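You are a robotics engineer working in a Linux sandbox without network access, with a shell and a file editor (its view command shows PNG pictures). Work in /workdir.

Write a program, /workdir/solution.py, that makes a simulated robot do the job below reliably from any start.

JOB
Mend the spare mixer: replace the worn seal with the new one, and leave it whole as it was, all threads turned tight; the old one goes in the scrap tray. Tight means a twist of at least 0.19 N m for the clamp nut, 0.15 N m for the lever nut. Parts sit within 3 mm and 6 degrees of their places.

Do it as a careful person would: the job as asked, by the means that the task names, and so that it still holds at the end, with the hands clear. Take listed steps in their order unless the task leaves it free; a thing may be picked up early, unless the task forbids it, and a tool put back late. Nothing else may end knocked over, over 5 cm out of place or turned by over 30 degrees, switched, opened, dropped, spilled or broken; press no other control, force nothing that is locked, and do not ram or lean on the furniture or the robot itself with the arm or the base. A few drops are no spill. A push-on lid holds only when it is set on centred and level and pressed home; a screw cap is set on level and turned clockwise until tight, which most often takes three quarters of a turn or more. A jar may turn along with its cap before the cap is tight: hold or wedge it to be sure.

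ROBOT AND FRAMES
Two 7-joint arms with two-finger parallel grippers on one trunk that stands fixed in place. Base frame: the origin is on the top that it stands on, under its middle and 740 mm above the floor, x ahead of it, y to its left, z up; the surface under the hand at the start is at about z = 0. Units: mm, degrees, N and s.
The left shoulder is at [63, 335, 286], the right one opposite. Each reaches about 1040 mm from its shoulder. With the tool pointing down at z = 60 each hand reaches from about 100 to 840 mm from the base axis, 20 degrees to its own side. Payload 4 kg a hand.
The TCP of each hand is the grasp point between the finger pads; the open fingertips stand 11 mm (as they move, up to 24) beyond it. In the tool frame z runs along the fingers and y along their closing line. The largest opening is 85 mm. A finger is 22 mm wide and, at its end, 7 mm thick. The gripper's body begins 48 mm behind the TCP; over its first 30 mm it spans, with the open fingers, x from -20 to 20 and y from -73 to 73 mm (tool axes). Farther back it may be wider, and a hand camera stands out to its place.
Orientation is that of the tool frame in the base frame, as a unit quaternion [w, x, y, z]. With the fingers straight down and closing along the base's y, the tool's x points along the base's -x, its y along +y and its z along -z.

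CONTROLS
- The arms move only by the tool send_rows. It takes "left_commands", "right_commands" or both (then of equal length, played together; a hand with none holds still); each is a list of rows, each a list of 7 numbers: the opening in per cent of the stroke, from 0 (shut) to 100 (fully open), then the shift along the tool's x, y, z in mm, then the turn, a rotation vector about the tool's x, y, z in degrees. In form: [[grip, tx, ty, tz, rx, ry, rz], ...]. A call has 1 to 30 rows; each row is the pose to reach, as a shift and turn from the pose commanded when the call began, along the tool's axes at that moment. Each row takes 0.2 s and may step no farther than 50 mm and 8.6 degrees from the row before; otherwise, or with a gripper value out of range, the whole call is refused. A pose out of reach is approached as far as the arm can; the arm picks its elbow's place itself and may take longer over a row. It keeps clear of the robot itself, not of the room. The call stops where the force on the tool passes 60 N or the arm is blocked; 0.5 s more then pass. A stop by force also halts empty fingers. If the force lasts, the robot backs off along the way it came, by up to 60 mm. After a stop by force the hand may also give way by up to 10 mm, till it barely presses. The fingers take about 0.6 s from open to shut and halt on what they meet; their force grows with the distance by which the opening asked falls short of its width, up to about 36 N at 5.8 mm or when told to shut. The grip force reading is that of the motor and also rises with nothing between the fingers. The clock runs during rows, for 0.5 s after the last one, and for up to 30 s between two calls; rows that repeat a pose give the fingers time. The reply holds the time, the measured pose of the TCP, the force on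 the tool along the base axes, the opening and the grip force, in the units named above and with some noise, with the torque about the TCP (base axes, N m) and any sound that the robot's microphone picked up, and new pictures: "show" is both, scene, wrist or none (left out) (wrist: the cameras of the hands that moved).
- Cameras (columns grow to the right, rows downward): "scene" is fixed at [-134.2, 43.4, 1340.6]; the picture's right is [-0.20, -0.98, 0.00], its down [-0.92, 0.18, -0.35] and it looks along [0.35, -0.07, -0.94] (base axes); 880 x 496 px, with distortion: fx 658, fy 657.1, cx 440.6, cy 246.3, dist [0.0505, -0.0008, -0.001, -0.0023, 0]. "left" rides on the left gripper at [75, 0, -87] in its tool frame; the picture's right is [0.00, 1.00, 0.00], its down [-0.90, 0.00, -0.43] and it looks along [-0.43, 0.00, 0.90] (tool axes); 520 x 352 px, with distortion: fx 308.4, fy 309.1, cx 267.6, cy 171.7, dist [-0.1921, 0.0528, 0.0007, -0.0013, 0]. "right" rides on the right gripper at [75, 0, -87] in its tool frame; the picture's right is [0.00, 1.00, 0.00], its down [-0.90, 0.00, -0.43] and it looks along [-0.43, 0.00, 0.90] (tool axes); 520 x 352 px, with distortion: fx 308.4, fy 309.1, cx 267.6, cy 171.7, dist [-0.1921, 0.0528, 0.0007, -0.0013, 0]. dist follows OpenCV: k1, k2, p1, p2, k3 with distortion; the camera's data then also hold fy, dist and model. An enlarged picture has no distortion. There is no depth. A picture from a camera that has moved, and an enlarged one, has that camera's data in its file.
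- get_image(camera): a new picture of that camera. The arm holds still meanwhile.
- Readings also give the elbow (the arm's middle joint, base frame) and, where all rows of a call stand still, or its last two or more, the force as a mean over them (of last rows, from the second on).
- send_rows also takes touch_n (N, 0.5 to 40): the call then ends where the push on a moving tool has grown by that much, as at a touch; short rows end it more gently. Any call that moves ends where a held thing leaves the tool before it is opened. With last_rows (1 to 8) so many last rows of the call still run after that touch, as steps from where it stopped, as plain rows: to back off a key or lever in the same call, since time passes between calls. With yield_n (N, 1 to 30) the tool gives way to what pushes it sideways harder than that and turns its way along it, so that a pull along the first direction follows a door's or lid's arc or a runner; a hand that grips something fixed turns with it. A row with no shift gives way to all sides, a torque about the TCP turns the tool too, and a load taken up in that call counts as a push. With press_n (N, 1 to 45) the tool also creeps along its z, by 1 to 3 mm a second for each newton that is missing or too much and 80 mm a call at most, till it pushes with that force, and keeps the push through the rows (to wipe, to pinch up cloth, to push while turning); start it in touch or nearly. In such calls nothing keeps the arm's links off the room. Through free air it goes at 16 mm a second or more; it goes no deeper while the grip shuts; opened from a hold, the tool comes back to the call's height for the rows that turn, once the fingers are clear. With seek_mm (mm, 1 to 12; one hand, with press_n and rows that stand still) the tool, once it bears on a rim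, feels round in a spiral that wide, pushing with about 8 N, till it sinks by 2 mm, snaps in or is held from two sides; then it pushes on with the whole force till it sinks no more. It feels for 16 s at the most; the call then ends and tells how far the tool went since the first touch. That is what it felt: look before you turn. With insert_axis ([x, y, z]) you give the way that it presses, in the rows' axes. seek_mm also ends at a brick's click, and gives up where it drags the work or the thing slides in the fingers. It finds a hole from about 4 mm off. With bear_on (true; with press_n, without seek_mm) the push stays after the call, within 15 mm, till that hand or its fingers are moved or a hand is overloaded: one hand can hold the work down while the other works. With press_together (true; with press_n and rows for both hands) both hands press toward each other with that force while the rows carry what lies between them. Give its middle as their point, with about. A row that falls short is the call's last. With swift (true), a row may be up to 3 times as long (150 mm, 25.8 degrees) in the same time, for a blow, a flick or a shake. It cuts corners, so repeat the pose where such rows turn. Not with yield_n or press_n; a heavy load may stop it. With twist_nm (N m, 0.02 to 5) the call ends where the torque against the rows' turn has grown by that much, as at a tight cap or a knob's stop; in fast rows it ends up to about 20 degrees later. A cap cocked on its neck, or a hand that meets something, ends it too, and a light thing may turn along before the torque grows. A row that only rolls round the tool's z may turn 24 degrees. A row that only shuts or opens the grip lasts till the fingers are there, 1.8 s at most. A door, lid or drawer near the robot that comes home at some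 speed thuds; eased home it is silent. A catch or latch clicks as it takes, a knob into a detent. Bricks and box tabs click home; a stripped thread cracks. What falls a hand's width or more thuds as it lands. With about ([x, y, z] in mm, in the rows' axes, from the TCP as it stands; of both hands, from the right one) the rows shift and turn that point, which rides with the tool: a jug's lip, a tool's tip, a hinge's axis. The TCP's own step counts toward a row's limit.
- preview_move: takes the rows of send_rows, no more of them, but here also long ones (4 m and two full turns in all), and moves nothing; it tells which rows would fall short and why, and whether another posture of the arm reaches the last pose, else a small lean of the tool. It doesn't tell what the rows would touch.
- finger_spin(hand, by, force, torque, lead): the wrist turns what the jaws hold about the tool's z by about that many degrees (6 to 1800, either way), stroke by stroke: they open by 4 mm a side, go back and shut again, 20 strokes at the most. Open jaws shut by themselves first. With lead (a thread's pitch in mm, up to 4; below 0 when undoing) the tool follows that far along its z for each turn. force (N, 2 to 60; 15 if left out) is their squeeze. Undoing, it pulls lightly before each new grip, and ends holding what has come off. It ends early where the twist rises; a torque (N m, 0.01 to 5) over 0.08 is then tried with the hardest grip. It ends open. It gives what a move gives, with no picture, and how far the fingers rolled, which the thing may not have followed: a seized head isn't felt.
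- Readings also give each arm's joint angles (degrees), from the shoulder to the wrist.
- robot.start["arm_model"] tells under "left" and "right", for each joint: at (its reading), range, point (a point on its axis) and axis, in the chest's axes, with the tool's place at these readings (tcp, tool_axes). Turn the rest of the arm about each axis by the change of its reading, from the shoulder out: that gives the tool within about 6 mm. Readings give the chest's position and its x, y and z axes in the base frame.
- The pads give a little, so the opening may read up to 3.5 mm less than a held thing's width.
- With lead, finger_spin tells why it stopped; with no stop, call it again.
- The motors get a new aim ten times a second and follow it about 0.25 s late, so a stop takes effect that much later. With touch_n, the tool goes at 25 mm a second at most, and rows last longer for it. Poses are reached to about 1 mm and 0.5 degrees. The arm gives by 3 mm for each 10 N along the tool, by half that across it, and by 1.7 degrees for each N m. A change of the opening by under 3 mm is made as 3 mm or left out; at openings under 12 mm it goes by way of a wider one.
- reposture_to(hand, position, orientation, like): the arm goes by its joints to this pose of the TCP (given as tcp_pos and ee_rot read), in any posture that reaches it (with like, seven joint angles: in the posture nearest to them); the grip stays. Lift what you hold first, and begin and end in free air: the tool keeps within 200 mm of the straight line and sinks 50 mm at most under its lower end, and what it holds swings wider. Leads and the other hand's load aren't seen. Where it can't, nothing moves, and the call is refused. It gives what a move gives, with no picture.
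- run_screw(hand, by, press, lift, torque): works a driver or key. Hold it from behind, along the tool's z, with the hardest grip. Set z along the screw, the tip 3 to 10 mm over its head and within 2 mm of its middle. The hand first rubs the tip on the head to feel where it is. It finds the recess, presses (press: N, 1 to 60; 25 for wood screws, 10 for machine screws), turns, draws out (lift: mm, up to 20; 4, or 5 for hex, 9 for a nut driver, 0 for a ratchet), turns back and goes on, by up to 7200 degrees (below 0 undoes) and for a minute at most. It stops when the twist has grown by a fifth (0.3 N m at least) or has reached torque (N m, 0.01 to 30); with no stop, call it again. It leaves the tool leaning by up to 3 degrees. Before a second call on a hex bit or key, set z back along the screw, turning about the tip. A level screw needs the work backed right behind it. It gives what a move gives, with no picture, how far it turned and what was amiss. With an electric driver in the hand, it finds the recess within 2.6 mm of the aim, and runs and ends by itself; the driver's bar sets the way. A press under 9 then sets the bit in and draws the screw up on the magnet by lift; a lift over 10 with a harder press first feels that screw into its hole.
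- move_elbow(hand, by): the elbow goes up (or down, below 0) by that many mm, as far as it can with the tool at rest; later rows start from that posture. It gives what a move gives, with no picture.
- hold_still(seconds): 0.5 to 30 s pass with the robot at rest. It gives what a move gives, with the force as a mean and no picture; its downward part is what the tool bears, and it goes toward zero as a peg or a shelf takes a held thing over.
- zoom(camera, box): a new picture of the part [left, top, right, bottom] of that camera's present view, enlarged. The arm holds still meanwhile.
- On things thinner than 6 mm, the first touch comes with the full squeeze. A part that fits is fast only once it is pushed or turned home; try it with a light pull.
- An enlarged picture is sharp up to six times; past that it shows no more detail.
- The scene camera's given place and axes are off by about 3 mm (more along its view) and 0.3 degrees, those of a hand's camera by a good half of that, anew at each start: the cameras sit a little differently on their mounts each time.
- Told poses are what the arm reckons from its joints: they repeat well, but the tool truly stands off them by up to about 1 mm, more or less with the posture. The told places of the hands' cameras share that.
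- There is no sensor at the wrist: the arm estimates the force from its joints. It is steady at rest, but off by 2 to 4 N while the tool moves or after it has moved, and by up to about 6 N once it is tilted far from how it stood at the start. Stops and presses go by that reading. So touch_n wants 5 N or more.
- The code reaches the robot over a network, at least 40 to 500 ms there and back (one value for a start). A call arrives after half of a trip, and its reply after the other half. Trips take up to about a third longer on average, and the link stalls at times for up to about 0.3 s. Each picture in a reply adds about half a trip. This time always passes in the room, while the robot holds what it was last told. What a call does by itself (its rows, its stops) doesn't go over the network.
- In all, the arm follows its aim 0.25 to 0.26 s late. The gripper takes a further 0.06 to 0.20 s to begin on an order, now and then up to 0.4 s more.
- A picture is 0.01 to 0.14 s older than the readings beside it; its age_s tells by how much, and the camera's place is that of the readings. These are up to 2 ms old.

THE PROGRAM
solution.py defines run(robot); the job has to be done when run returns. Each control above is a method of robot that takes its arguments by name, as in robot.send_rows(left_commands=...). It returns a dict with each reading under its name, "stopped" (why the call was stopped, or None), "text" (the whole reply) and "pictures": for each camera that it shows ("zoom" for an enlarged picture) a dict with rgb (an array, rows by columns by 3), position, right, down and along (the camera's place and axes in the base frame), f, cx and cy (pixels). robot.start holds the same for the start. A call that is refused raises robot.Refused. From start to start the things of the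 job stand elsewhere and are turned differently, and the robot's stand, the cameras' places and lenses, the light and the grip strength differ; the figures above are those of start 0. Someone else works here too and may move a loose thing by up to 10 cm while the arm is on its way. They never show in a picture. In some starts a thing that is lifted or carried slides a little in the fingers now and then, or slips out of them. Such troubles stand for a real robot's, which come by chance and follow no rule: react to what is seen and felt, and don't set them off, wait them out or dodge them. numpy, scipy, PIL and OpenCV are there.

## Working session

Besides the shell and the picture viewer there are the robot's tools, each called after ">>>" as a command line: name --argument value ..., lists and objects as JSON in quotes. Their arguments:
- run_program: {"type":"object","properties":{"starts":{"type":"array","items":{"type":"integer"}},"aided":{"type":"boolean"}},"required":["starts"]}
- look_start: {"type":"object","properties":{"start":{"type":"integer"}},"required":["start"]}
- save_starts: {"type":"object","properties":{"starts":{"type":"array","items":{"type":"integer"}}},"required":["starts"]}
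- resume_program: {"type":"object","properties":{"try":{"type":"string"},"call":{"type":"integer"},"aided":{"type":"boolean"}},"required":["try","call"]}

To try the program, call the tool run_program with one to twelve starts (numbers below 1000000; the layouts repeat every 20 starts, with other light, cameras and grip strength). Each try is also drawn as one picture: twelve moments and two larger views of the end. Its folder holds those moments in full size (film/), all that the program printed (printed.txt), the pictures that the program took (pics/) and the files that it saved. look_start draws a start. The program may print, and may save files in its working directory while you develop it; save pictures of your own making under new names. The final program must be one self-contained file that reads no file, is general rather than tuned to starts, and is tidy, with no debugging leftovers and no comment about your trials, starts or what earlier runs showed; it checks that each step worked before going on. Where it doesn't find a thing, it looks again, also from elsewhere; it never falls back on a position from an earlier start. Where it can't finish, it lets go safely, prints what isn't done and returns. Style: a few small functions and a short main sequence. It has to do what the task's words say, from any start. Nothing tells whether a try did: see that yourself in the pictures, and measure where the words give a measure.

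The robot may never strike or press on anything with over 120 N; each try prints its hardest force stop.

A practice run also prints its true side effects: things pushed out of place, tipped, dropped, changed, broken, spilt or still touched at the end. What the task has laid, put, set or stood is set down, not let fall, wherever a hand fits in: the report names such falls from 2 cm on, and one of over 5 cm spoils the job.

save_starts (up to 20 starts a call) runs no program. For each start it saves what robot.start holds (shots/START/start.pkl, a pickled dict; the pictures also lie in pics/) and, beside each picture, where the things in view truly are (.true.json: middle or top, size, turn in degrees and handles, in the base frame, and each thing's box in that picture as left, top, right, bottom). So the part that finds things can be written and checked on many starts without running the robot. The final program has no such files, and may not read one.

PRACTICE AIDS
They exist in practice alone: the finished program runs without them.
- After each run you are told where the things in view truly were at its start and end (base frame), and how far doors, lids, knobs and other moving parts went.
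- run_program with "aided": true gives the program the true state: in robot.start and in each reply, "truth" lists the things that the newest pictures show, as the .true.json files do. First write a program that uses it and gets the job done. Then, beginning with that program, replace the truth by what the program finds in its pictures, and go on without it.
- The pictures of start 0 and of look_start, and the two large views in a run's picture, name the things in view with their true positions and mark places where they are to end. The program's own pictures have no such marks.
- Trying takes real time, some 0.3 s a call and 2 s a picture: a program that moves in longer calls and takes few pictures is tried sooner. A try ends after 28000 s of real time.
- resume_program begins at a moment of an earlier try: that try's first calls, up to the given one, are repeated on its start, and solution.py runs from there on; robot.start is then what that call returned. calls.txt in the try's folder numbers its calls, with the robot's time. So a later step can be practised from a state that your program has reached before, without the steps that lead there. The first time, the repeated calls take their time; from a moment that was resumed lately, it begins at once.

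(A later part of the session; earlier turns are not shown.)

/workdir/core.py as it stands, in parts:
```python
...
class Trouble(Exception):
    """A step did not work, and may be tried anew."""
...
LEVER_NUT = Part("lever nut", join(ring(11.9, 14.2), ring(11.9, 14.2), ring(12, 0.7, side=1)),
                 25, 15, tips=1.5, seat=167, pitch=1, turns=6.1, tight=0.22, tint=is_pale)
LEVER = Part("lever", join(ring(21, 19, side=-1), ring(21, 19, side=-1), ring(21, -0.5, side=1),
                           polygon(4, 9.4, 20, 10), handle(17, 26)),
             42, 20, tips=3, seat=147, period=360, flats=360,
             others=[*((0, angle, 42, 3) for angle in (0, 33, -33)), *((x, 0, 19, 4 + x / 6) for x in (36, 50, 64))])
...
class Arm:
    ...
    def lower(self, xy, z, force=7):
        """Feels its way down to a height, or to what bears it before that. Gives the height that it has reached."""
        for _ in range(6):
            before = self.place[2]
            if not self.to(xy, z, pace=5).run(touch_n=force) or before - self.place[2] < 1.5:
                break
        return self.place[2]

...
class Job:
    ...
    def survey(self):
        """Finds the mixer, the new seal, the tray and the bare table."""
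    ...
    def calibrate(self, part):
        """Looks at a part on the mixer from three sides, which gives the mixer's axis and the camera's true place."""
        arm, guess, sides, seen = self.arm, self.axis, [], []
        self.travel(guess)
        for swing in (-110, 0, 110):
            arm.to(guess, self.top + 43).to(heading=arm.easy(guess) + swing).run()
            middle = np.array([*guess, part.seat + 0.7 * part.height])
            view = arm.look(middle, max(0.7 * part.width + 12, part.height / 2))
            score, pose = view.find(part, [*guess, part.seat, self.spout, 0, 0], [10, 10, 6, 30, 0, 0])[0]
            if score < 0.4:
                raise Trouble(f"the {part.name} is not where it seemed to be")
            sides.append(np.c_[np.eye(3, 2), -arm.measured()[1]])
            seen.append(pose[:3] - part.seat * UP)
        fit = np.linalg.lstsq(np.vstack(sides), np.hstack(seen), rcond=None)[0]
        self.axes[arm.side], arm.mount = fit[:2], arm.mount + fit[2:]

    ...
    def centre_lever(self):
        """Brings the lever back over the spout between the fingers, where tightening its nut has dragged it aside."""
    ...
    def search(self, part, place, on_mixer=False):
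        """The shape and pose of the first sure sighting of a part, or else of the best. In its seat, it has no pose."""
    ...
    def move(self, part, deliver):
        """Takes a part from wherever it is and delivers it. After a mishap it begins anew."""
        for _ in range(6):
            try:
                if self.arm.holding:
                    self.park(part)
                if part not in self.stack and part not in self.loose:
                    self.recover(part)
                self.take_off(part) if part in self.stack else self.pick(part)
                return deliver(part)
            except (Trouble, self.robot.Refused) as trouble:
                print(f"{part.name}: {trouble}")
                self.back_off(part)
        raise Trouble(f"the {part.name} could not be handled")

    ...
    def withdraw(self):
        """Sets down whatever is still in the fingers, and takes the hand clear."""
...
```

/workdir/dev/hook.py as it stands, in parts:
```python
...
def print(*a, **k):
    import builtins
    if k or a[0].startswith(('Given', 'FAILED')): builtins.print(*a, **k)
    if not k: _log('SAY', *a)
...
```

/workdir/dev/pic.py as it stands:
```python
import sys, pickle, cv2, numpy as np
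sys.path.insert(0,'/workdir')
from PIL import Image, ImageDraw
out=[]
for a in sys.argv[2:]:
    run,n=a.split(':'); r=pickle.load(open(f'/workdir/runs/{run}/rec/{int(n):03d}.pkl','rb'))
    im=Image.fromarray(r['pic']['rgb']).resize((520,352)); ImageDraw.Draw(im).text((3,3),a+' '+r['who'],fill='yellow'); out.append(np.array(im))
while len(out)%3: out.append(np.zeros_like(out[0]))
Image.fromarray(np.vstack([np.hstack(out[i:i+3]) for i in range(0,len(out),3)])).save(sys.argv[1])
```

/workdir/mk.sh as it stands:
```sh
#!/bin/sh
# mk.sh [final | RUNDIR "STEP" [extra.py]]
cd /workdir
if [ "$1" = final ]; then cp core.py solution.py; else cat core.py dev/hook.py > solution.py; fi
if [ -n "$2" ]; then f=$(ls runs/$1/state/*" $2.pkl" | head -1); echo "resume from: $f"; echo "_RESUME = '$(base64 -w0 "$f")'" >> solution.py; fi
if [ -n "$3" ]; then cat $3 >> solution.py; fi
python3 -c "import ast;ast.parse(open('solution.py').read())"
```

```bash
cd /workdir && sed -n 100,150p runs/041_start361/log.txt | cut -c1-190; sed -n 398,408p runs/027_start211/log.txt | cut -c1-170; python3 dev/pic.py /tmp/m.png 041_start361:91 041_start361:94 027_start211:279
```

```text
[72] t=210.3 overlook l reposture_to p=[330.0, -130.9, 359.2] F=[-0.1, 0.8, 0.2] Mz=0.0 w=85.3 gf=0.0 j=[70, 32, 22, 54, -11, 95, 8] 
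[73] t=211.3 overlook l  p=[329.8, -129.6, 360.9] F=[0.0, 1.3, 1.1] Mz=-0.1 w=85.3 gf=0.0 j=[69, 32, 22, 54, -11, 95, 7] 
  CHANGES [] true [122.0, 310.0, 13.0] tilt 90
[75] t=213.8 overlook l reposture_to p=[400.4, -49.7, 340.5] F=[-1.1, -0.2, 0.6] Mz=0.08 w=85.3 gf=0.0 j=[47, 27, 0, 64, 0, 88, 0] 
[76] t=216.2 overlook l  p=[399.7, -51.0, 339.4] F=[-1.4, 0.3, 0.4] Mz=-0.12 w=85.3 gf=0.1 j=[75, 33, 52, 65, -25, 92, -89] 
  CHANGES [] true [122.0, 310.0, 13.0] tilt 90
[78] t=222.2 overlook l reposture_to p=[430.2, 99.9, 330.3] F=[-0.7, -0.6, 0.9] Mz=-0.08 w=85.3 gf=0.1 j=[31, 17, 0, 81, 0, 81, 0] 
[79] t=223.3 overlook l  p=[430.0, 99.6, 330.0] F=[-0.6, -0.9, 0.3] Mz=-0.2 w=85.3 gf=0.0 j=[30, 17, -2, 81, 0, 81, 12] 
  CHANGES [] true [122.0, 310.0, 13.0] tilt 90
[81] t=226.4 overlook l reposture_to p=[429.9, 300.1, 330.0] F=[-0.1, -1.6, 0.6] Mz=-0.12 w=85.3 gf=0.0 j=[-6, 9, -12, 92, 2, 78, -1] 
[82] t=227.8 overlook l  p=[430.0, 299.6, 329.9] F=[-0.2, -0.2, 0.6] Mz=0.04 w=85.3 gf=0.1 j=[-27, 11, -40, 91, 8, 79, 31] 
  CHANGES [] true [122.0, 310.0, 13.0] tilt 90
[84] t=231.1 overlook l reposture_to p=[399.7, 450.0, 379.9] F=[-0.8, -0.6, 0.4] Mz=0.1 w=85.3 gf=0.1 j=[-21, 6, -2, 86, 0, 87, 0] 
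[85] t=232.5 overlook l  p=[400.3, 449.6, 379.8] F=[-1.2, 1.1, 1.6] Mz=-0.07 w=85.3 gf=0.1 j=[-22, 6, -3, 86, 0, 87, 19] 
  CHANGES [] true [122.0, 310.0, 13.0] tilt 90
== sight_on_table lever nut t=232.5 call=86
[87] t=235.1 use l reposture_to p=[400.2, 449.6, 379.7] F=[-0.6, 0.8, 0.7] Mz=-0.02 w=85.3 gf=0.1 j=[-21, 6, -2, 86, 0, 87, 0] 
[88] t=240.3 use r reposture_to p=[277.9, -19.8, 329.7] F=[1.5, 0.6, -1.1] Mz=-0.11 w=85.3 gf=0.0 j=[42, 10, -14, 91, 2, 78, -1] 
== calibrate cover t=240.3 call=88
[89] t=242.0 travel r  p=[276.7, -20.7, 211.3] F=[1.2, -0.9, 0.4] Mz=-0.19 w=85.3 gf=0.0 j=[43, 16, -14, 106, 4, 57, -4] 
   >> right joints allow a turn about the tool's z of: [250.0, -250.0]
[90] t=244.4 calibrate r  p=[277.4, -20.0, 219.6] F=[-1.9, -0.7, -0.1] Mz=-0.03 w=85.3 gf=0.1 j=[106, 27, 73, 107, -28, 66, -77] 
   >> 2.11 times; it has an f, cx and cy of its own
  FIND 91 calibrate cover [0.35, 0.35, 0.35] [277.8 -23.1  77.1 179.3   0.    0. ] err=[-1.2 -3.1  1.1] 0.0 tilt=0.0 1.4s
== sight_on_table lever nut t=244.4 call=91
== calibrate cover t=244.4 call=91
[92] t=247.8 travel r  p=[277.8, -20.8, 211.1] F=[-0.4, 0.3, 0.7] Mz=0.04 w=85.3 gf=0.1 j=[44, 16, -12, 106, 4, 57, -3] 
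[93] t=250.2 calibrate r  p=[277.5, -20.2, 219.9] F=[-1.6, -0.4, 0.0] Mz=-0.19 w=85.3 gf=0.1 j=[106, 27, 73, 107, -28, 66, -77] 
  FIND 94 calibrate cover [0.34, 0.34, 0.34] [277.6 -22.9  76.9 179.3   0.    0. ] err=[-1.4 -2.9  0.9] 0.0 tilt=0.0 1.5s
== sight_on_table lever nut t=250.2 call=94
[95] t=252.8 use r  p=[277.3, -20.8, 299.7] F=[0.3, 0.2, -1.9] Mz=-0.24 w=85.3 gf=0.1 j=[111, 21, 77, 97, -21, 78, -83] 
[96] t=260.8 use r reposture_to p=[299.4, -620.1, 379.6] F=[-1.9, -0.6, -1.5] Mz=-0.16 w=85.3 gf=0.1 j=[-50, 8, 0, 84, 0, 87, 0] 
[97] t=265.3 use l reposture_to p=[277.3, -21.2, 329.9] F=[-0.5, 0.1, -0.9] Mz=-0.09 w=85.3 gf=0.0 j=[56, 14, -2, 85, 0, 80, 0] 
[98] t=268.9 travel l  p=[365.7, 151.0, 225.1] F=[-1.4, -0.4, 0.7] Mz=0.12 w=85.3 gf=0.1 j=[-6, 17, -46, 108, 14, 60, 95] 
[100] t=272.0 travel l  p=[366.3, 150.7, 226.1] F=[-0.2, 0.4, -0.2] Mz=0.09 w=85.3 gf=0.0 j=[57, 12, 33, 110, -8, 59, 10] 
[102] t=275.0 travel l  p=[366.7, 150.9, 226.1] F=[-0.4, 0.0, 0.6] Mz=0.05 w=85.3 gf=0.0 j=[89, 43, 99, 111, -43, 81, -56] 
  FIND 103 sight_on_table lever nut [0.29, 0.29, 0.29] [403.9 105.7   3.3   0.   -1.4  -2.3] err=[ 281.9 -204.3   -2.2] 0.0 tilt=90.0 3.1s
  FIND 103 sight_on_table lever nut/1 [0.42, 0.39, 0.33] [328.1 195.3   1.9 -68.   -1.3   1.7] err=[ 206.1 -114.7   -3.6] 48.0 tilt=90.0 12.7s
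  FIND 103 sight_on_table lever nut/2 [0.31, 0.29, 0.27] [321.8 191.7   6.9   0.   -1.9  -2.5] err=[ 199.8 -118.3    1.4] 0.0 tilt=90.0 3.6s
  FIND 103 sight_on_table lever nut [0.33, 0.33] [404.2 105.7  15.    0.   -2.3  -2.3] err=[ 282.2 -204.3    9.5] 0.0 tilt=90.0 4.2s
  FIND 103 sight_on_table lever nut/1 [0.41, 0.41, 0.39] [397.5 112.9  23.2 105.9  -0.6   1.8] err=[ 275.5 -197.1   17.7] -138.1 tilt=90.0 29.3s
  FIND 103 sight_on_table lever nut/2 [0.31, 0.3, 0.3] [321.9 191.5   9.4   0.   -2.8  -2.8] err=[ 199.9 -118.5    3.9] 0.0 tilt=90.0 5.9s
  FIND 103 sight_on_table lever nut [0.25] [407.7 111.1  63.3  -0.   -2.6   0.9] err=[ 285.7 -198.9   57.8] 0.0 tilt=90.0 5.2s
SAY LOST the lever nut is nowhere to be seen
== move lever park t=275.0 call=103
== take_off lever t=275.0 call=103
[104] t=293.4 travel l  p=[277.2, -20.4, 211.3] F=[-1.3, -0.4, 1.7] Mz=0.0 w=85.3 gf=0.1 j=[53, 20, -6, 101, 2, 59, -1] 
[105] t=294.9 inspect l  p=[277.1, -20.1, 216.3] F=[-1.0, -0.8, 0.2] Mz=-0.16 w=85.3 gf=0.1 j=[53, 19, -6, 100, 2, 60, -1] 
   >> 1.89 times; it has an f, cx and cy of its own
  FIND 106 inspect lever [0.7, 0.69, 0.69] [275.2 -17.4 143.6 183.2   0.    0. ] err=[-3.3  2.5 -2.4] 1.2 tilt=4.0 2.1s
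[107] t=297.5 reach_down l  p=[277.6, -19.4, 216.9] F=[-0.3, -0.3, -0.1] Mz=-0.02 w=56.4 gf=0.1 j=[90, 22, 45, 101, -18, 62, -42] 
== calibrate worn seal t=812.1 call=276
[277] t=814.4 travel r  p=[276.0, -119.0, 136.3] F=[0.0, -0.5, -1.2] Mz=-0.07 w=85.2 gf=0.1 j=[14, 18, -36, 125, 17, 40, -18] 
   >> right joints allow a turn about the tool's z of: [260.0, -260.0]
[278] t=816.8 calibrate r  p=[276.8, -119.3, 144.0] F=[0.4, -0.6, 0.5] Mz=-0.07 w=85.2 gf=0.0 j=[81, 16, 47, 127, -18, 42, -87] 
   >> 2.39 times; it has an f, cx and cy of its own
  FIND 279 calibrate worn seal [0.26, 0.25, 0.22] [ 281.5 -119.7   87.6  164.     0.     0. ] err=[ 2.5 -0.7  1.1] -19.0 tilt=0.0 1.6s
[280] t=820.4 use r  p=[277.9, -119.7, 300.4] F=[-0.4, -0.3, -0.8] Mz=-0.2 w=85.2 gf=0.0 j=[90, -1, 47, 108, 0, 71, -109] 
[281] t=827.8 use r reposture_to p=[299.8, -620.1, 379.7] F=[-0.7, 1.2, -0.9] Mz=-0.1 w=85.2 gf=0.0 j=[-50, 8, 0, 83, 0, 87, 0] 
[282] t=832.5 use l reposture_to p=[276.9, -119.6, 329.9] F=[0.3, -0.4, 0.1] Mz=0.15 w=85.2 gf=0.2 j=[63, 26, -1, 68, 0, 85, 0] 
[283] t=834.9 overlook l reposture_to p=[429.8, 100.3, 330.5] F=[0.9, -1.2, 0.2] Mz=0.05 w=85.2 gf=0.0 j=[31, 17, 0, 81, 0, 81, 1] 
[284] t=836.1 overlook l  p=[430.7, 100.2, 329.2] F=[0.5, -0.5, 0.2] Mz=0.17 w=85.2 gf=0.0 j=[30, 17, -2, 81, 1, 81, 12] 
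```

View /tmp/m.png

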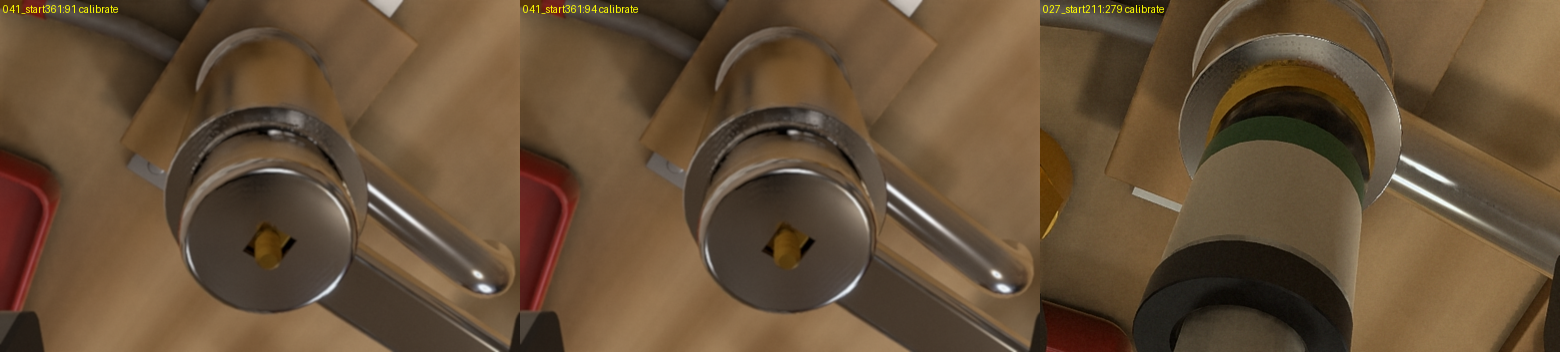

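```bash
cd /workdir && python3 - <<'E'
s=open('core.py').read()
old='''            if score < 0.4:
                raise Trouble(f"the {part.name} is not where it seemed to be")'''
new='''            if score < (0.25 if self.stack[-1] is LEVER else 0.4):  # the lever hides much of the cover
                raise Trouble(f"the {part.name} is not where it seemed to be")'''
assert old in s; s=s.replace(old,new)
old='''After a mishap it begins anew."""
        for _ in range(6):'''
assert old in s; s=s.replace(old,old.replace('range(6)','range(8)'))
open('core.py','w').write(s)
E
cat > dev/x_right.py <<'E'

def _run(robot):
    job = Job(robot); job.survey(); job.move(LEVER_NUT, job.park)
    job.arm_for = lambda place: job.right
    job.move(LEVER_NUT, job.put_on); job.centre_lever(); job.withdraw()
E
./mk.sh "" "" dev/x_right.py
```

```text
(no output)
```

>>> run_program --starts '[3,7,10,16]' --aided true

```text
start 3: the program ran to its end; ended at 174 s after 64 calls; force stops 0; side effects: none; picture: runs/045_start3/film.png
truly, at the start (base frame, mm): new seal middle [156.0, 6.0, 22.0], turned -71.0 degrees; mixer lever middle [246.0, -120.0, 162.0], turned -90.0 degrees; chrome cover middle [279.0, -120.0, 111.0], turned -90.0 degrees; lever nut middle [279.0, -120.0, 174.0], turned -90.0 degrees; scrap tray top [345.0, 117.0, 4.0], turned -87.0 degrees; scrap tray middle [345.0, 117.0, 13.0], turned -87.0 degrees; spare mixer leaflet middle [540.0, -127.0, 133.0], turned -88.0 degrees; yellow plum jar middle [289.0, -380.0, 35.0], turned -90.0 degrees; glass lid middle [309.0, -290.0, 7.0], turned -90.0 degrees; seal stand middle [156.0, 6.0, 9.0], turned 109.0 degrees; glass lid middle [219.0, -295.0, 7.0], turned -90.0 degrees; cherry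 jar middle [199.0, -385.0, 35.0], turned -90.0 degrees
truly, at the end (base frame, mm): new seal middle [156.0, 6.0, 22.0], turned -71.0 degrees; mixer cartridge middle [279.0, -120.0, 135.0], turned -87.0 degrees; mixer lever middle [245.0, -121.0, 161.0], turned -87.0 degrees; chrome cover middle [279.0, -120.0, 111.0], turned -90.0 degrees; lever nut middle [259.0, 19.0, 8.0], turned 38.0 degrees; scrap tray top [345.0, 117.0, 4.0], turned -87.0 degrees; seal stand middle [156.0, 6.0, 9.0], turned 109.0 degrees; scrap tray middle [345.0, 117.0, 13.0], turned -87.0 degrees; glass lid middle [309.0, -290.0, 7.0], turned -90.0 degrees; spare mixer leaflet middle [540.0, -127.0, 133.0], turned -88.0 degrees; glass lid middle [219.0, -295.0, 7.0], turned -90.0 degrees; preserving rack middle [289.0, -640.0, 15.0], turned -90.0 degrees; yellow plum jar middle [284.0, -470.0, 35.0], turned -90.0 degrees; preserving leaflet middle [546.0, -640.0, 133.0], turned -90.0 degrees; cherry jar middle [194.0, -475.0, 35.0], turned -90.0 degrees; yellow plum jar middle [289.0, -380.0, 35.0], turned -90.0 degrees
FAILED AttributeError: Can't get local object '_run.<locals>.<lambda>'

start 7: the program ran to its end; ended at 170 s after 64 calls; force stops 0; side effects: none; picture: runs/045_start7/film.png
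truly, at the start (base frame, mm): new seal middle [228.0, -45.0, 22.0], turned -91.0 degrees; mixer lever middle [346.0, -120.0, 162.0], turned -90.0 degrees; chrome cover middle [379.0, -120.0, 111.0], turned -90.0 degrees; lever nut middle [379.0, -120.0, 174.0], turned -90.0 degrees; scrap tray top [440.0, 127.0, 4.0], turned -95.0 degrees; glass lid middle [409.0, -290.0, 7.0], turned -90.0 degrees; yellow plum jar middle [389.0, -380.0, 35.0], turned -90.0 degrees; glass lid middle [319.0, -295.0, 7.0], turned -90.0 degrees; cherry jar middle [299.0, -385.0, 35.0], turned -90.0 degrees; glass lid middle [479.0, -380.0, 7.0], turned -90.0 degrees; spare mixer leaflet middle [649.0, -62.0, 133.0], turned -89.0 degrees; yellow plum jar middle [384.0, -470.0, 35.0], turned -90.0 degrees; cherry jar middle [294.0, -475.0, 35.0], turned -90.0 degrees; scrap tray middle [440.0, 127.0, 13.0], turned -95.0 degrees; seal stand middle [228.0, -45.0, 9.0], turned 89.0 degrees; glass lid middle [474.0, -475.0, 7.0], turned -90.0 degrees
truly, at the end (base frame, mm): new seal middle [228.0, -45.0, 22.0], turned -91.0 degrees; mixer cartridge middle [379.0, -120.0, 135.0], turned -87.0 degrees; mixer lever middle [345.0, -122.0, 161.0], turned -87.0 degrees; chrome cover middle [379.0, -120.0, 111.0], turned -90.0 degrees; lever nut middle [351.0, 20.0, 8.0], turned 40.0 degrees; scrap tray top [440.0, 127.0, 4.0], turned -95.0 degrees; seal stand middle [228.0, -45.0, 9.0], turned 89.0 degrees; scrap tray middle [440.0, 127.0, 13.0], turned -95.0 degrees; spare mixer leaflet middle [649.0, -62.0, 133.0], turned -89.0 degrees; glass lid middle [409.0, -290.0, 7.0], turned -90.0 degrees; glass lid middle [319.0, -295.0, 7.0], turned -90.0 degrees; cherry jar middle [294.0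, -475.0, 35.0], turned -90.0 degrees; preserving rack middle [389.0, -640.0, 15.0], turned -90.0 degrees; yellow plum jar middle [384.0, -470.0, 35.0], turned -90.0 degrees; yellow plum jar middle [389.0, -380.0, 35.0], turned -90.0 degrees; cherry jar middle [299.0, -385.0, 35.0], turned -90.0 degrees
FAILED AttributeError: Can't get local object '_run.<locals>.<lambda>'

start 10: the program ran to its end; ended at 183 s after 66 calls; force stops 0; side effects: none; picture: runs/045_start10/film.png
truly, at the start (base frame, mm): new seal middle [253.0, -171.0, 22.0], turned -67.0 degrees; mixer lever middle [346.0, -220.0, 162.0], turned -90.0 degrees; chrome cover middle [379.0, -220.0, 111.0], turned -90.0 degrees; lever nut middle [379.0, -220.0, 174.0], turned -90.0 degrees; scrap tray top [449.0, -43.0, 4.0], turned -102.0 degrees; yellow plum jar middle [389.0, -480.0, 35.0], turned -90.0 degrees; yellow plum jar middle [384.0, -570.0, 35.0], turned -90.0 degrees; cherry jar middle [299.0, -485.0, 35.0], turned -90.0 degrees; cherry jar middle [294.0, -575.0, 35.0], turned -90.0 degrees; glass lid middle [479.0, -480.0, 7.0], turned -90.0 degrees; glass lid middle [409.0, -390.0, 7.0], turned -90.0 degrees; glass lid middle [319.0, -395.0, 7.0], turned -90.0 degrees; glass lid middle [474.0, -575.0, 7.0], turned -90.0 degrees; preserving rack middle [389.0, -740.0, 15.0], turned -90.0 degrees
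truly, at the end (base frame, mm): new seal middle [253.0, -171.0, 22.0], turned -67.0 degrees; mixer cartridge middle [379.0, -219.0, 135.0], turned -87.0 degrees; mixer lever middle [345.0, -221.0, 161.0], turned -87.0 degrees; chrome cover middle [379.0, -220.0, 111.0], turned -90.0 degrees; lever nut middle [300.0, -82.0, 8.0], turned 30.0 degrees; scrap tray top [449.0, -43.0, 4.0], turned -102.0 degrees; seal stand middle [253.0, -171.0, 9.0], turned 113.0 degrees; scrap tray middle [449.0, -43.0, 13.0], turned -102.0 degrees; glass lid middle [319.0, -395.0, 7.0], turned -90.0 degrees; glass lid middle [409.0, -390.0, 7.0], turned -90.0 degrees; cherry jar middle [294.0, -575.0, 35.0], turned -90.0 degrees; yellow plum jar middle [384.0, -570.0, 35.0], turned -90.0 degrees; spare mixer leaflet middle [641.0, -236.0, 133.0], turned -93.0 degrees; cherry jar middle [299.0, -485.0, 35.0], turned -90.0 degrees; yellow plum jar middle [389.0, -480.0, 35.0], turned -90.0 degrees; preserving rack middle [389.0, -740.0, 15.0], turned -90.0 degrees
FAILED AttributeError: Can't get local object '_run.<locals>.<lambda>'

start 16: the program ran to its end; ended at 166 s after 64 calls; force stops 0; side effects: none; picture: runs/045_start16/film.png
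truly, at the start (base frame, mm): new seal middle [243.0, 73.0, 22.0], turned -56.0 degrees; mixer lever middle [346.0, -20.0, 162.0], turned -90.0 degrees; chrome cover middle [379.0, -20.0, 111.0], turned -90.0 degrees; lever nut middle [379.0, -20.0, 174.0], turned -90.0 degrees; scrap tray top [438.0, 214.0, 4.0], turned -73.0 degrees; glass lid middle [319.0, -195.0, 7.0], turned -90.0 degrees; yellow plum jar middle [389.0, -280.0, 35.0], turned -90.0 degrees; glass lid middle [409.0, -190.0, 7.0], turned -90.0 degrees; cherry jar middle [299.0, -285.0, 35.0], turned -90.0 degrees; scrap tray middle [438.0, 214.0, 13.0], turned -73.0 degrees; seal stand middle [243.0, 73.0, 9.0], turned 124.0 degrees; spare mixer leaflet middle [637.0, -20.0, 133.0], turned -92.0 degrees; glass lid middle [479.0, -280.0, 7.0], turned -90.0 degrees; yellow plum jar middle [384.0, -370.0, 35.0], turned -90.0 degrees; cherry jar middle [294.0, -375.0, 35.0], turned -90.0 degrees
truly, at the end (base frame, mm): new seal middle [243.0, 73.0, 22.0], turned -56.0 degrees; mixer cartridge middle [379.0, -20.0, 135.0], turned -88.0 degrees; mixer lever middle [345.0, -22.0, 161.0], turned -88.0 degrees; chrome cover middle [379.0, -20.0, 111.0], turned -90.0 degrees; lever nut middle [352.0, 111.0, 8.0], turned 50.0 degrees; scrap tray top [438.0, 214.0, 4.0], turned -73.0 degrees; seal stand middle [243.0, 73.0, 9.0], turned 124.0 degrees; scrap tray middle [438.0, 214.0, 13.0], turned -73.0 degrees; glass lid middle [409.0, -190.0, 7.0], turned -90.0 degrees; glass lid middle [319.0, -195.0, 7.0], turned -90.0 degrees; spare mixer leaflet middle [637.0, -20.0, 133.0], turned -92.0 degrees; preserving rack middle [389.0, -540.0, 15.0], turned -90.0 degrees; yellow plum jar middle [389.0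, -280.0, 35.0], turned -90.0 degrees; cherry jar middle [299.0, -285.0, 35.0], turned -90.0 degrees; glass lid middle [479.0, -280.0, 7.0], turned -90.0 degrees; cherry jar middle [294.0, -375.0, 35.0], turned -90.0 degrees
FAILED AttributeError: Can't get local object '_run.<locals>.<lambda>'
```

```bash
cd /workdir && sed -i 's/job.arm_for = lambda place: job.right/Job.arm_for = lambda self, place: self.right/' dev/x_right.py && ./mk.sh "" "" dev/x_right.py
```

```text
(no output)
```

>>> run_program --starts '[3,10,16,8]' --aided true

```text
start 3: the program ran to its end; ended at 361 s after 141 calls; force stops 0; side effects: none; picture: runs/046_start3/film.png
truly, at the start (base frame, mm): new seal middle [156.0, 6.0, 22.0], turned -71.0 degrees; mixer lever middle [246.0, -120.0, 162.0], turned -90.0 degrees; chrome cover middle [279.0, -120.0, 111.0], turned -90.0 degrees; lever nut middle [279.0, -120.0, 174.0], turned -90.0 degrees; scrap tray top [345.0, 117.0, 4.0], turned -87.0 degrees; scrap tray middle [345.0, 117.0, 13.0], turned -87.0 degrees; spare mixer leaflet middle [540.0, -127.0, 133.0], turned -88.0 degrees; yellow plum jar middle [289.0, -380.0, 35.0], turned -90.0 degrees; glass lid middle [309.0, -290.0, 7.0], turned -90.0 degrees; seal stand middle [156.0, 6.0, 9.0], turned 109.0 degrees; glass lid middle [219.0, -295.0, 7.0], turned -90.0 degrees; cherry jar middle [199.0, -385.0, 35.0], turned -90.0 degrees
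truly, at the end (base frame, mm): new seal middle [156.0, 6.0, 22.0], turned -71.0 degrees; mixer lever middle [246.0, -120.0, 162.0], turned -90.0 degrees; chrome cover middle [279.0, -120.0, 111.0], turned -90.0 degrees; lever nut middle [278.0, -120.0, 174.0], turned 110.0 degrees; scrap tray top [345.0, 117.0, 4.0], turned -87.0 degrees; spare mixer leaflet middle [540.0, -127.0, 133.0], turned -88.0 degrees; glass lid middle [309.0, -290.0, 7.0], turned -90.0 degrees; seal stand middle [156.0, 6.0, 9.0], turned 109.0 degrees; glass lid middle [219.0, -295.0, 7.0], turned -90.0 degrees; yellow plum jar middle [289.0, -380.0, 35.0], turned -90.0 degrees; cherry jar middle [199.0, -385.0, 35.0], turned -90.0 degrees; scrap tray middle [345.0, 117.0, 13.0], turned -87.0 degrees; glass lid middle [379.0, -380.0, 7.0], turned -90.0 degrees

start 10: the program ran to its end; ended at 353 s after 137 calls; force stops 0; side effects: none; picture: runs/046_start10/film.png
truly, at the start (base frame, mm): new seal middle [253.0, -171.0, 22.0], turned -67.0 degrees; mixer lever middle [346.0, -220.0, 162.0], turned -90.0 degrees; chrome cover middle [379.0, -220.0, 111.0], turned -90.0 degrees; lever nut middle [379.0, -220.0, 174.0], turned -90.0 degrees; scrap tray top [449.0, -43.0, 4.0], turned -102.0 degrees; yellow plum jar middle [389.0, -480.0, 35.0], turned -90.0 degrees; yellow plum jar middle [384.0, -570.0, 35.0], turned -90.0 degrees; cherry jar middle [299.0, -485.0, 35.0], turned -90.0 degrees; cherry jar middle [294.0, -575.0, 35.0], turned -90.0 degrees; glass lid middle [479.0, -480.0, 7.0], turned -90.0 degrees; glass lid middle [409.0, -390.0, 7.0], turned -90.0 degrees; glass lid middle [319.0, -395.0, 7.0], turned -90.0 degrees; glass lid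 middle [474.0, -575.0, 7.0], turned -90.0 degrees; preserving rack middle [389.0, -740.0, 15.0], turned -90.0 degrees
truly, at the end (base frame, mm): new seal middle [253.0, -171.0, 22.0], turned -67.0 degrees; mixer lever middle [346.0, -219.0, 162.0], turned -92.0 degrees; chrome cover middle [379.0, -220.0, 111.0], turned -90.0 degrees; lever nut middle [379.0, -220.0, 174.0], turned 36.0 degrees; scrap tray top [449.0, -43.0, 4.0], turned -102.0 degrees; seal stand middle [253.0, -171.0, 9.0], turned 113.0 degrees; spare mixer leaflet middle [641.0, -236.0, 133.0], turned -93.0 degrees; glass lid middle [409.0, -390.0, 7.0], turned -90.0 degrees; glass lid middle [319.0, -395.0, 7.0], turned -90.0 degrees; scrap tray middle [449.0, -43.0, 13.0], turned -102.0 degrees; yellow plum jar middle [389.0, -480.0, 35.0], turned -90.0 degrees; cherry jar middle [299.0, -485.0, 35.0], turned -90.0 degrees; glass lid middle [479.0, -480.0, 7.0], turned -90.0 degrees

start 16: the program ran to its end; ended at 350 s after 134 calls; force stops 0; side effects: none; picture: runs/046_start16/film.png
truly, at the start (base frame, mm): new seal middle [243.0, 73.0, 22.0], turned -56.0 degrees; mixer lever middle [346.0, -20.0, 162.0], turned -90.0 degrees; chrome cover middle [379.0, -20.0, 111.0], turned -90.0 degrees; lever nut middle [379.0, -20.0, 174.0], turned -90.0 degrees; scrap tray top [438.0, 214.0, 4.0], turned -73.0 degrees; glass lid middle [319.0, -195.0, 7.0], turned -90.0 degrees; yellow plum jar middle [389.0, -280.0, 35.0], turned -90.0 degrees; glass lid middle [409.0, -190.0, 7.0], turned -90.0 degrees; cherry jar middle [299.0, -285.0, 35.0], turned -90.0 degrees; scrap tray middle [438.0, 214.0, 13.0], turned -73.0 degrees; seal stand middle [243.0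, 73.0, 9.0], turned 124.0 degrees; spare mixer leaflet middle [637.0, -20.0, 133.0], turned -92.0 degrees; glass lid middle [479.0, -280.0, 7.0], turned -90.0 degrees; yellow plum jar middle [384.0, -370.0, 35.0], turned -90.0 degrees; cherry jar middle [294.0, -375.0, 35.0], turned -90.0 degrees
truly, at the end (base frame, mm): new seal middle [243.0, 73.0, 22.0], turned -56.0 degrees; mixer lever middle [346.0, -19.0, 162.0], turned -90.0 degrees; chrome cover middle [379.0, -20.0, 111.0], turned -90.0 degrees; lever nut middle [379.0, -19.0, 174.0], turned 111.0 degrees; scrap tray top [438.0, 214.0, 4.0], turned -73.0 degrees; spare mixer leaflet middle [637.0, -20.0, 133.0], turned -92.0 degrees; seal stand middle [243.0, 73.0, 9.0], turned 124.0 degrees; glass lid middle [409.0, -190.0, 7.0], turned -90.0 degrees; glass lid middle [319.0, -195.0, 7.0], turned -90.0 degrees; yellow plum jar middle [389.0, -280.0, 35.0], turned -90.0 degrees; scrap tray middle [438.0, 214.0, 13.0], turned -73.0 degrees; cherry jar middle [299.0, -285.0, 35.0], turned -90.0 degrees; glass lid middle [479.0, -280.0, 7.0], turned -90.0 degrees

start 8: the program ran to its end; ended at 366 s after 145 calls; force stops 0; side effects: none; picture: runs/046_start8/film.png
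truly, at the start (base frame, mm): new seal middle [166.0, 47.0, 22.0], turned -108.0 degrees; mixer lever middle [196.0, -120.0, 162.0], turned -90.0 degrees; chrome cover middle [229.0, -120.0, 111.0], turned -90.0 degrees; lever nut middle [229.0, -120.0, 174.0], turned -90.0 degrees; scrap tray top [297.0, 126.0, 4.0], turned -97.0 degrees; spare mixer leaflet middle [493.0, -100.0, 133.0], turned -88.0 degrees; yellow plum jar middle [239.0, -380.0, 35.0], turned -90.0 degrees; glass lid middle [259.0, -290.0, 7.0], turned -90.0 degrees; scrap tray middle [297.0, 126.0, 13.0], turned -97.0 degrees; glass lid middle [169.0, -295.0, 7.0], turned -90.0 degrees; cherry jar middle [149.0, -385.0, 35.0], turned -90.0 degrees; glass lid middle [329.0, -380.0, 7.0], turned -90.0 degrees
truly, at the end (base frame, mm): new seal middle [166.0, 47.0, 22.0], turned -108.0 degrees; mixer lever middle [196.0, -120.0, 162.0], turned -91.0 degrees; chrome cover middle [229.0, -120.0, 111.0], turned -90.0 degrees; lever nut middle [228.0, -120.0, 174.0], turned 102.0 degrees; scrap tray top [297.0, 126.0, 4.0], turned -97.0 degrees; spare mixer leaflet middle [493.0, -100.0, 133.0], turned -88.0 degrees; glass lid middle [259.0, -290.0, 7.0], turned -90.0 degrees; seal stand middle [166.0, 47.0, 9.0], turned 72.0 degrees; glass lid middle [169.0, -295.0, 7.0], turned -90.0 degrees; yellow plum jar middle [239.0, -380.0, 35.0], turned -90.0 degrees; cherry jar middle [149.0, -385.0, 35.0], turned -90.0 degrees; scrap tray middle [297.0, 126.0, 13.0], turned -97.0 degrees; glass lid middle [329.0, -380.0, 7.0], turned -90.0 degrees
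```

```bash
cd /workdir && for s in 3 10 16 8; do echo "## $s"; grep -E "calibrate cover|CAL|SAY" runs/046_start$s/log.txt | cut -c1-130; done; sed -n '/== screw_on/,$p' runs/046_start10/log.txt | cut -c1-250 | tail -42
```

```text
## 3
  CAL left [ 280.3 -119.6] [ 1.1 -0.7  2.8]
== calibrate cover t=186.3 call=65
  FIND 68 calibrate cover [0.33, 0.33, 0.21] [ 278.6 -120.4   75.7  179.3    0.     0. ] err=[-0.4 -0.4 -0.3] 0.0 tilt=0.0 0.3s
  FIND 70 calibrate cover [0.32, 0.32, 0.22] [ 280.4 -120.3   75.5  179.3    0.     0. ] err=[ 1.4 -0.3 -0.5] 0.0 tilt=0.0 0.3s
  FIND 72 calibrate cover [0.27, 0.23, 0.23] [ 279.7 -118.9   75.2  179.3    0.     0. ] err=[ 0.7  1.1 -0.8] 0.0 tilt=0.0 0.3s
  CAL right [ 279.5 -119.8] [-0.2  1.   0.5]
## 10
  CAL left [ 378.7 -219.1] [-5.1 -1.6 -4.3]
== calibrate cover t=192.5 call=67
  FIND 70 calibrate cover [0.29, 0.23, 0.23] [ 377.8 -222.6   78.7  179.3    0.     0. ] err=[-1.2 -2.6  2.7] 0.0 tilt=0.0 0.3s
  FIND 72 calibrate cover [0.38, 0.38, 0.25] [ 380.8 -221.5   77.5  179.3    0.     0. ] err=[ 1.8 -1.5  1.5] 0.0 tilt=0.0 0.3s
  FIND 74 calibrate cover [0.33, 0.33, 0.24] [ 379.  -219.    76.8  179.3    0.     0. ] err=[-0.   1.   0.8] 0.0 tilt=0.0 0.3s
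  CAL right [ 379. -221.] [-1.6  1.2 -1.7]
## 16
  CAL left [377.8 -21.9] [-1.8  0.  -0.8]
== calibrate cover t=175.1 call=65
  FIND 68 calibrate cover [0.38, 0.38, 0.24] [379.5 -19.9  75.7 179.6   0.    0. ] err=[ 0.5  0.1 -0.3] 0.0 tilt=0.0 0.3s
  FIND 70 calibrate cover [0.31, 0.29, 0.26] [379.6 -18.9  76.2 179.6   0.    0. ] err=[0.6 1.1 0.2] 0.0 tilt=0.0 0.3s
  FIND 72 calibrate cover [0.3, 0.3, 0.2] [378.2 -19.5  77.5 179.6   0.    0. ] err=[-0.8  0.5  1.5] 0.0 tilt=0.0 0.2s
  CAL right [379.1 -19.5] [-0.7 -0.2 -0.5]
## 8
  CAL left [ 228.4 -121.4] [-0.4  1.1 -3.6]
== calibrate cover t=173.7 call=65
  FIND 69 calibrate cover [0.36, 0.36, 0.24] [ 229.5 -119.7   73.3  179.5    0.     0. ] err=[ 0.5  0.3 -2.7] 0.0 tilt=0.0 0.3s
  FIND 71 calibrate cover [0.35, 0.35, 0.28] [ 228.5 -120.    73.3  179.5    0.     0. ] err=[-0.5 -0.  -2.7] 0.0 tilt=0.0 0.2s
  FIND 73 calibrate cover [0.3, 0.26, 0.21] [ 228.7 -120.4   74.   179.5    0.     0. ] err=[-0.3 -0.4 -2. ] 0.0 tilt=0.0 0.4s
  CAL right [ 228.9 -120.1] [ 0.  -0.5  2.5]
[103] t=257.6 screw_on r {'twist_nm': 0.5} p=[378.9, -220.8, 197.0] F=[1.1, 1.1, 2.1] Mz=-0.07 w=25.9 gf=32.9 j=[40, 12, 26, 116, -6, 52, -111] 
[104] t=259.1 release r  p=[379.0, -220.8, 195.7] F=[0.4, -0.5, -0.6] Mz=0.0 w=40.0 gf=0.1 j=[40, 12, 25, 116, -6, 52, -111] 
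[105] t=263.0 screw_on r  p=[379.0, -221.1, 196.7] F=[0.3, 0.1, -0.4] Mz=0.05 w=40.0 gf=0.1 j=[-34, 53, -98, 113, 52, 82, 60] 
[106] t=263.8 close_on r  p=[378.5, -221.2, 196.2] F=[0.1, 0.2, -0.6] Mz=0.11 w=25.9 gf=32.6 j=[-34, 52, -98, 113, 52, 82, 60] 
[107] t=267.7 screw_on r {'twist_nm': 0.5} p=[379.2, -220.7, 196.1] F=[-0.3, -0.9, 1.9] Mz=0.05 w=25.9 gf=32.9 j=[52, 13, 40, 116, -10, 53, -106] 
[108] t=268.8 release r  p=[378.3, -221.7, 195.0] F=[0.1, -0.4, -0.3] Mz=0.04 w=40.0 gf=0.0 j=[51, 13, 40, 116, -10, 53, -106] 
[109] t=272.6 screw_on r  p=[378.7, -220.6, 196.0] F=[0.2, -0.5, -1.7] Mz=-0.05 w=40.0 gf=0.1 j=[-35, 49, -94, 114, 50, 77, 64] 
[110] t=274.0 close_on r  p=[378.5, -220.6, 195.6] F=[-0.3, -1.0, -1.7] Mz=-0.07 w=25.9 gf=33.4 j=[-35, 48, -94, 114, 50, 77, 63] 
[111] t=278.0 screw_on r {'twist_nm': 0.5} p=[378.9, -220.9, 195.3] F=[-0.6, -1.9, 2.4] Mz=-0.04 w=25.9 gf=32.8 j=[31, 12, 14, 115, -3, 52, -114] 
[112] t=279.5 release r  p=[378.9, -220.8, 194.1] F=[-1.3, -1.9, -0.4] Mz=-0.06 w=40.0 gf=0.0 j=[30, 12, 14, 116, -3, 52, -114] 
[113] t=283.5 screw_on r  p=[379.4, -221.4, 196.0] F=[0.5, -2.1, -0.4] Mz=0.0 w=40.0 gf=0.1 j=[-35, 50, -96, 114, 51, 79, 62] 
[114] t=284.5 close_on r  p=[379.4, -221.5, 195.7] F=[0.8, -2.0, 0.5] Mz=0.03 w=25.9 gf=32.9 j=[-35, 50, -96, 114, 51, 79, 62] 
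[115] t=288.6 screw_on r {'twist_nm': 0.5} p=[378.5, -220.7, 195.3] F=[0.3, 2.3, 2.3] Mz=-0.06 w=25.9 gf=32.6 j=[24, 11, 7, 116, -1, 52, -117] 
[116] t=289.6 release r  p=[379.0, -220.9, 193.7] F=[1.1, 1.2, 0.0] Mz=-0.1 w=40.0 gf=0.1 j=[24, 12, 6, 115, -1, 52, -117] 
[117] t=293.8 screw_on r  p=[378.8, -221.7, 194.2] F=[-0.6, 0.4, -1.9] Mz=-0.07 w=40.0 gf=0.1 j=[-35, 47, -92, 114, 49, 75, 65] 
[118] t=295.3 close_on r  p=[378.7, -221.6, 194.0] F=[-0.8, 0.4, -1.9] Mz=-0.06 w=25.9 gf=33.0 j=[-35, 47, -92, 114, 49, 75, 65] 
[119] t=299.4 screw_on r {'twist_nm': 0.5} p=[378.8, -220.5, 193.7] F=[0.9, 1.4, 1.6] Mz=0.04 w=25.9 gf=32.5 j=[36, 12, 21, 116, -5, 51, -113] 
[120] t=300.4 release r  p=[378.4, -221.4, 192.5] F=[0.3, 0.3, -0.7] Mz=0.0 w=40.0 gf=0.1 j=[36, 12, 20, 116, -5, 52, -112] 
[121] t=304.4 screw_on r  p=[378.9, -220.0, 193.5] F=[0.2, -0.9, -0.4] Mz=-0.13 w=40.0 gf=0.0 j=[-35, 44, -90, 114, 47, 73, 67] 
[122] t=305.6 close_on r  p=[378.4, -220.8, 193.2] F=[0.6, -1.0, -0.5] Mz=-0.11 w=25.9 gf=32.4 j=[-35, 44, -90, 114, 47, 73, 67] 
[123] t=309.5 screw_on r {'twist_nm': 0.5} p=[379.0, -220.4, 193.1] F=[0.5, -0.8, 1.0] Mz=-0.04 w=25.9 gf=32.5 j=[59, 15, 50, 117, -14, 53, -102] 
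[124] t=310.7 release r  p=[378.8, -220.4, 191.9] F=[-0.7, 0.3, -0.5] Mz=0.02 w=40.0 gf=0.1 j=[59, 15, 50, 117, -14, 53, -101] 
[125] t=314.6 screw_on r  p=[379.3, -221.2, 193.6] F=[-1.0, -1.1, -0.6] Mz=0.0 w=40.0 gf=0.1 j=[-35, 47, -93, 114, 49, 76, 65] 
[126] t=315.6 close_on r  p=[379.1, -221.0, 193.3] F=[-0.5, -1.3, 0.4] Mz=0.05 w=25.9 gf=32.4 j=[-35, 47, -93, 114, 49, 76, 65] 
[127] t=319.8 screw_on r {'twist_nm': 0.5} p=[378.9, -221.0, 193.0] F=[-0.4, -0.9, 2.1] Mz=-0.02 w=25.9 gf=33.1 j=[34, 12, 18, 116, -5, 51, -113] 
[128] t=320.8 release r  p=[378.7, -221.1, 191.6] F=[0.1, -1.1, -0.1] Mz=0.0 w=40.0 gf=0.0 j=[34, 12, 18, 116, -5, 51, -113] 
[129] t=324.8 screw_on r  p=[378.9, -220.8, 192.1] F=[-0.9, -0.3, -0.3] Mz=-0.06 w=40.0 gf=0.0 j=[-34, 54, -98, 114, 53, 82, 59] 
[130] t=326.0 close_on r  p=[378.8, -220.8, 192.0] F=[-0.7, 0.1, 0.6] Mz=0.0 w=25.9 gf=32.6 j=[-34, 53, -98, 114, 53, 82, 59] 
[131] t=332.0 screw_on r {'twist_nm': 0.5} p=[378.6, -220.8, 191.4] F=[0.3, -0.3, -0.3] Mz=0.22 w=25.9 gf=32.5 j=[50, 13, 38, 117, -10, 52, -106] 
[132] t=345.5 screw_on r finger_spin{'by': 1098.0, 'force': 60, 'lead': 1, 'torque': 0.22} p=[378.4, -220.8, 191.5] F=[-0.3, -0.3, -0.3] Mz=-0.02 w=39.6 gf=0.0 j=[53, 14, 41, 117, -11, 52, -124] STOP the twist at the wrist rose to the torque asked fo
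   >> fingers rolled: 17.0
   >> strokes: 2
   >> stopped: the twist at the wrist rose to the torque asked for
[133] t=348.8 inspect r  p=[379.3, -220.8, 222.3] F=[0.7, 0.9, 0.4] Mz=-0.07 w=84.7 gf=0.0 j=[-23, 16, -52, 111, 15, 58, -15] 
   >> 2.61 times; it has an f, cx and cy of its own
  FIND 134 inspect lever nut [0.87, 0.87, 0.86] [ 379.2 -220.5  165.3  179.3    0.     0. ] err=[ 0.2 -0.5 -1.2] 0.0 tilt=0.0 0.2s
== centre_lever t=348.8 call=134
[135] t=350.4 inspect r  p=[379.3, -220.9, 222.3] F=[-0.2, 1.0, 0.5] Mz=-0.12 w=84.7 gf=0.1 j=[-23, 16, -52, 111, 15, 59, -15] 
   >> 1.95 times; it has an f, cx and cy of its own
  FIND 136 inspect lever [0.61, 0.61, 0.55] [ 380.3 -220.   149.4  178.4    0.     0. ] err=[0.8 0.2 2.4] 0.4 tilt=0.0 0.4s
[137] t=353.0 withdraw r  p=[379.0, -221.4, 320.1] F=[-0.1, 0.9, -2.5] Mz=-0.08 w=84.7 gf=0.0 j=[-28, 8, -53, 98, 7, 76, -7] 
END 353.0 {'lever nut': array([ 379. , -220. ,  166.5,  306. ,    0. ]), 'lever': array([ 379.5, -220.2,  147. ,  178. ,    0. ]), 'cover': array([ 379., -220.,   76.,  180.,    0.]), 'clamp nut': None, 'thrust ring': None, 'cartridge': array([ 379. 
```

```bash
cd /workdir && sed -n '/== screw_on/,$p' runs/046_start3/log.txt | cut -c1-250 | grep -B8 -A6 finger_spin; python3 - <<'E'
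import re,glob
for f in sorted(glob.glob('runs/0[234]*/log.txt')):
    t=open(f).read()
    m=re.search(r"END .*?'lever nut': array\(\[([^\]]*)\]",t)
    if m:
        v=[float(x) for x in m[1].split(',')]
        if v[2]>160 and 'screw_on lever nut' in t: print(f.split('/')[1][:3]+':'+f.split('start')[1][:-8], v[2], round((v[3]-270+180)%360-180), end=' | ')
E
```

```text
[121] t=310.8 release r  p=[279.6, -119.6, 193.1] F=[-0.4, -1.0, 1.5] Mz=0.05 w=39.6 gf=0.1 j=[62, 8, 21, 121, -3, 50, -115] 
[122] t=314.9 screw_on r  p=[280.1, -119.7, 193.1] F=[-1.3, -1.4, 0.8] Mz=0.0 w=39.6 gf=0.0 j=[-14, 45, -96, 119, 47, 74, 62] 
[123] t=316.4 close_on r  p=[280.0, -119.7, 193.1] F=[-1.0, -1.4, 1.2] Mz=0.03 w=25.6 gf=31.5 j=[-14, 45, -96, 119, 47, 74, 62] 
[124] t=320.6 screw_on r {'twist_nm': 0.5} p=[279.5, -119.8, 192.7] F=[-0.2, -2.0, 1.4] Mz=0.14 w=25.6 gf=31.8 j=[55, 8, 13, 121, -2, 50, -116] 
[125] t=321.9 release r  p=[279.5, -119.8, 192.7] F=[-0.2, -1.9, 1.3] Mz=0.06 w=39.6 gf=0.1 j=[55, 8, 13, 121, -2, 50, -116] 
[126] t=326.0 screw_on r  p=[279.6, -120.6, 193.3] F=[0.1, -1.1, 0.6] Mz=-0.02 w=39.6 gf=0.0 j=[-14, 48, -98, 119, 49, 76, 60] 
[127] t=327.4 close_on r  p=[279.4, -120.5, 193.2] F=[-0.4, -0.3, 1.1] Mz=0.01 w=25.6 gf=31.7 j=[-14, 47, -98, 119, 49, 76, 60] 
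[128] t=330.2 screw_on r {'twist_nm': 0.5} p=[279.5, -120.0, 192.5] F=[-0.3, -1.6, 3.1] Mz=0.02 w=25.9 gf=32.1 j=[-15, 32, -83, 119, 37, 62, 13] STOP stopped in row 6 (right hand): the torque grew by the amount asked; the commanded pose is 
[129] t=343.9 screw_on r finger_spin{'by': 1098.0, 'force': 60, 'lead': 1, 'torque': 0.22} p=[279.5, -119.7, 192.2] F=[0.1, -1.2, 0.3] Mz=0.14 w=39.2 gf=0.0 j=[-13, 26, -76, 119, 30, 58, -1] STOP the twist at the wrist rose to the torque asked for
   >> fingers rolled: 8.0
   >> strokes: 2
   >> stopped: the twist at the wrist rose to the torque asked for
[130] t=345.7 inspect r  p=[279.5, -119.5, 222.3] F=[-0.2, -0.6, 2.4] Mz=0.05 w=85.1 gf=0.0 j=[-14, 18, -71, 115, 20, 60, -22] 
  FIND 131 inspect lever nut [0.89, 0.89, 0.89] [ 280.1 -119.1  166.4  179.3    0.     0. ] err=[ 1.1  0.9 -0.1] 0.0 tilt=0.0 0.2s
== centre_lever t=345.7 call=131
020:44 166.5 158 | 020:45 166.5 172 | 020:47 166.5 173 | 020:51 166.5 145 | 020:52 166.5 172 | 022:100 166.5 120 | 022:106 166.5 155 | 022:110 166.5 169 | 022:114 166.5 -175 | 026:200 166.5 -176 | 026:201 166.5 126 | 026:202 166.5 114 | 026:203 166.5 -180 | 026:204 166.5 115 | 026:205 166.5 91 | 026:206 166.5 116 | 026:207 166.5 138 | 026:208 166.5 116 | 026:209 166.5 130 | 027:217 166.5 121 | 028:225 166.5 112 | 028:226 166.5 120 | 028:227 166.5 88 | 028:229 166.5 125 | 029:230 166.5 82 | 029:235 166.5 98 | 029:236 166.5 129 | 029:239 166.5 118 | 030:241 166.5 -4 | 030:242 166.5 105 | 030:244 166.5 95 | 030:245 166.5 -26 | 030:246 166.5 -128 | 030:249 166.5 126 | 035:310 166.5 111 | 035:311 166.5 92 | 035:312 166.5 107 | 035:313 166.5 114 | 035:314 166.5 136 | 035:315 166.5 93 | 035:316 166.5 105 | 035:317 166.5 37 | 035:318 166.5 101 | 035:319 166.5 107 | 036:320 166.5 115 | 036:321 166.5 112 |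 036:322 166.5 113 | 036:323 166.5 108 | 036:324 166.5 112 | 036:325 166.5 130 | 036:326 166.5 120 | 036:327 166.5 -180 | 040:345 166.5 92 | 040:349 166.5 -14 | 040:350 166.5 120 | 040:352 166.5 17 | 040:359 166.5 -157 | 041:362 166.5 94 | 041:363 166.5 66 | 041:371 166.5 129 | 041:376 166.5 128 | 046:10 166.5 36 | 046:16 166.5 111 | 046:3 166.5 110 | 046:8 166.5 102 | 
```

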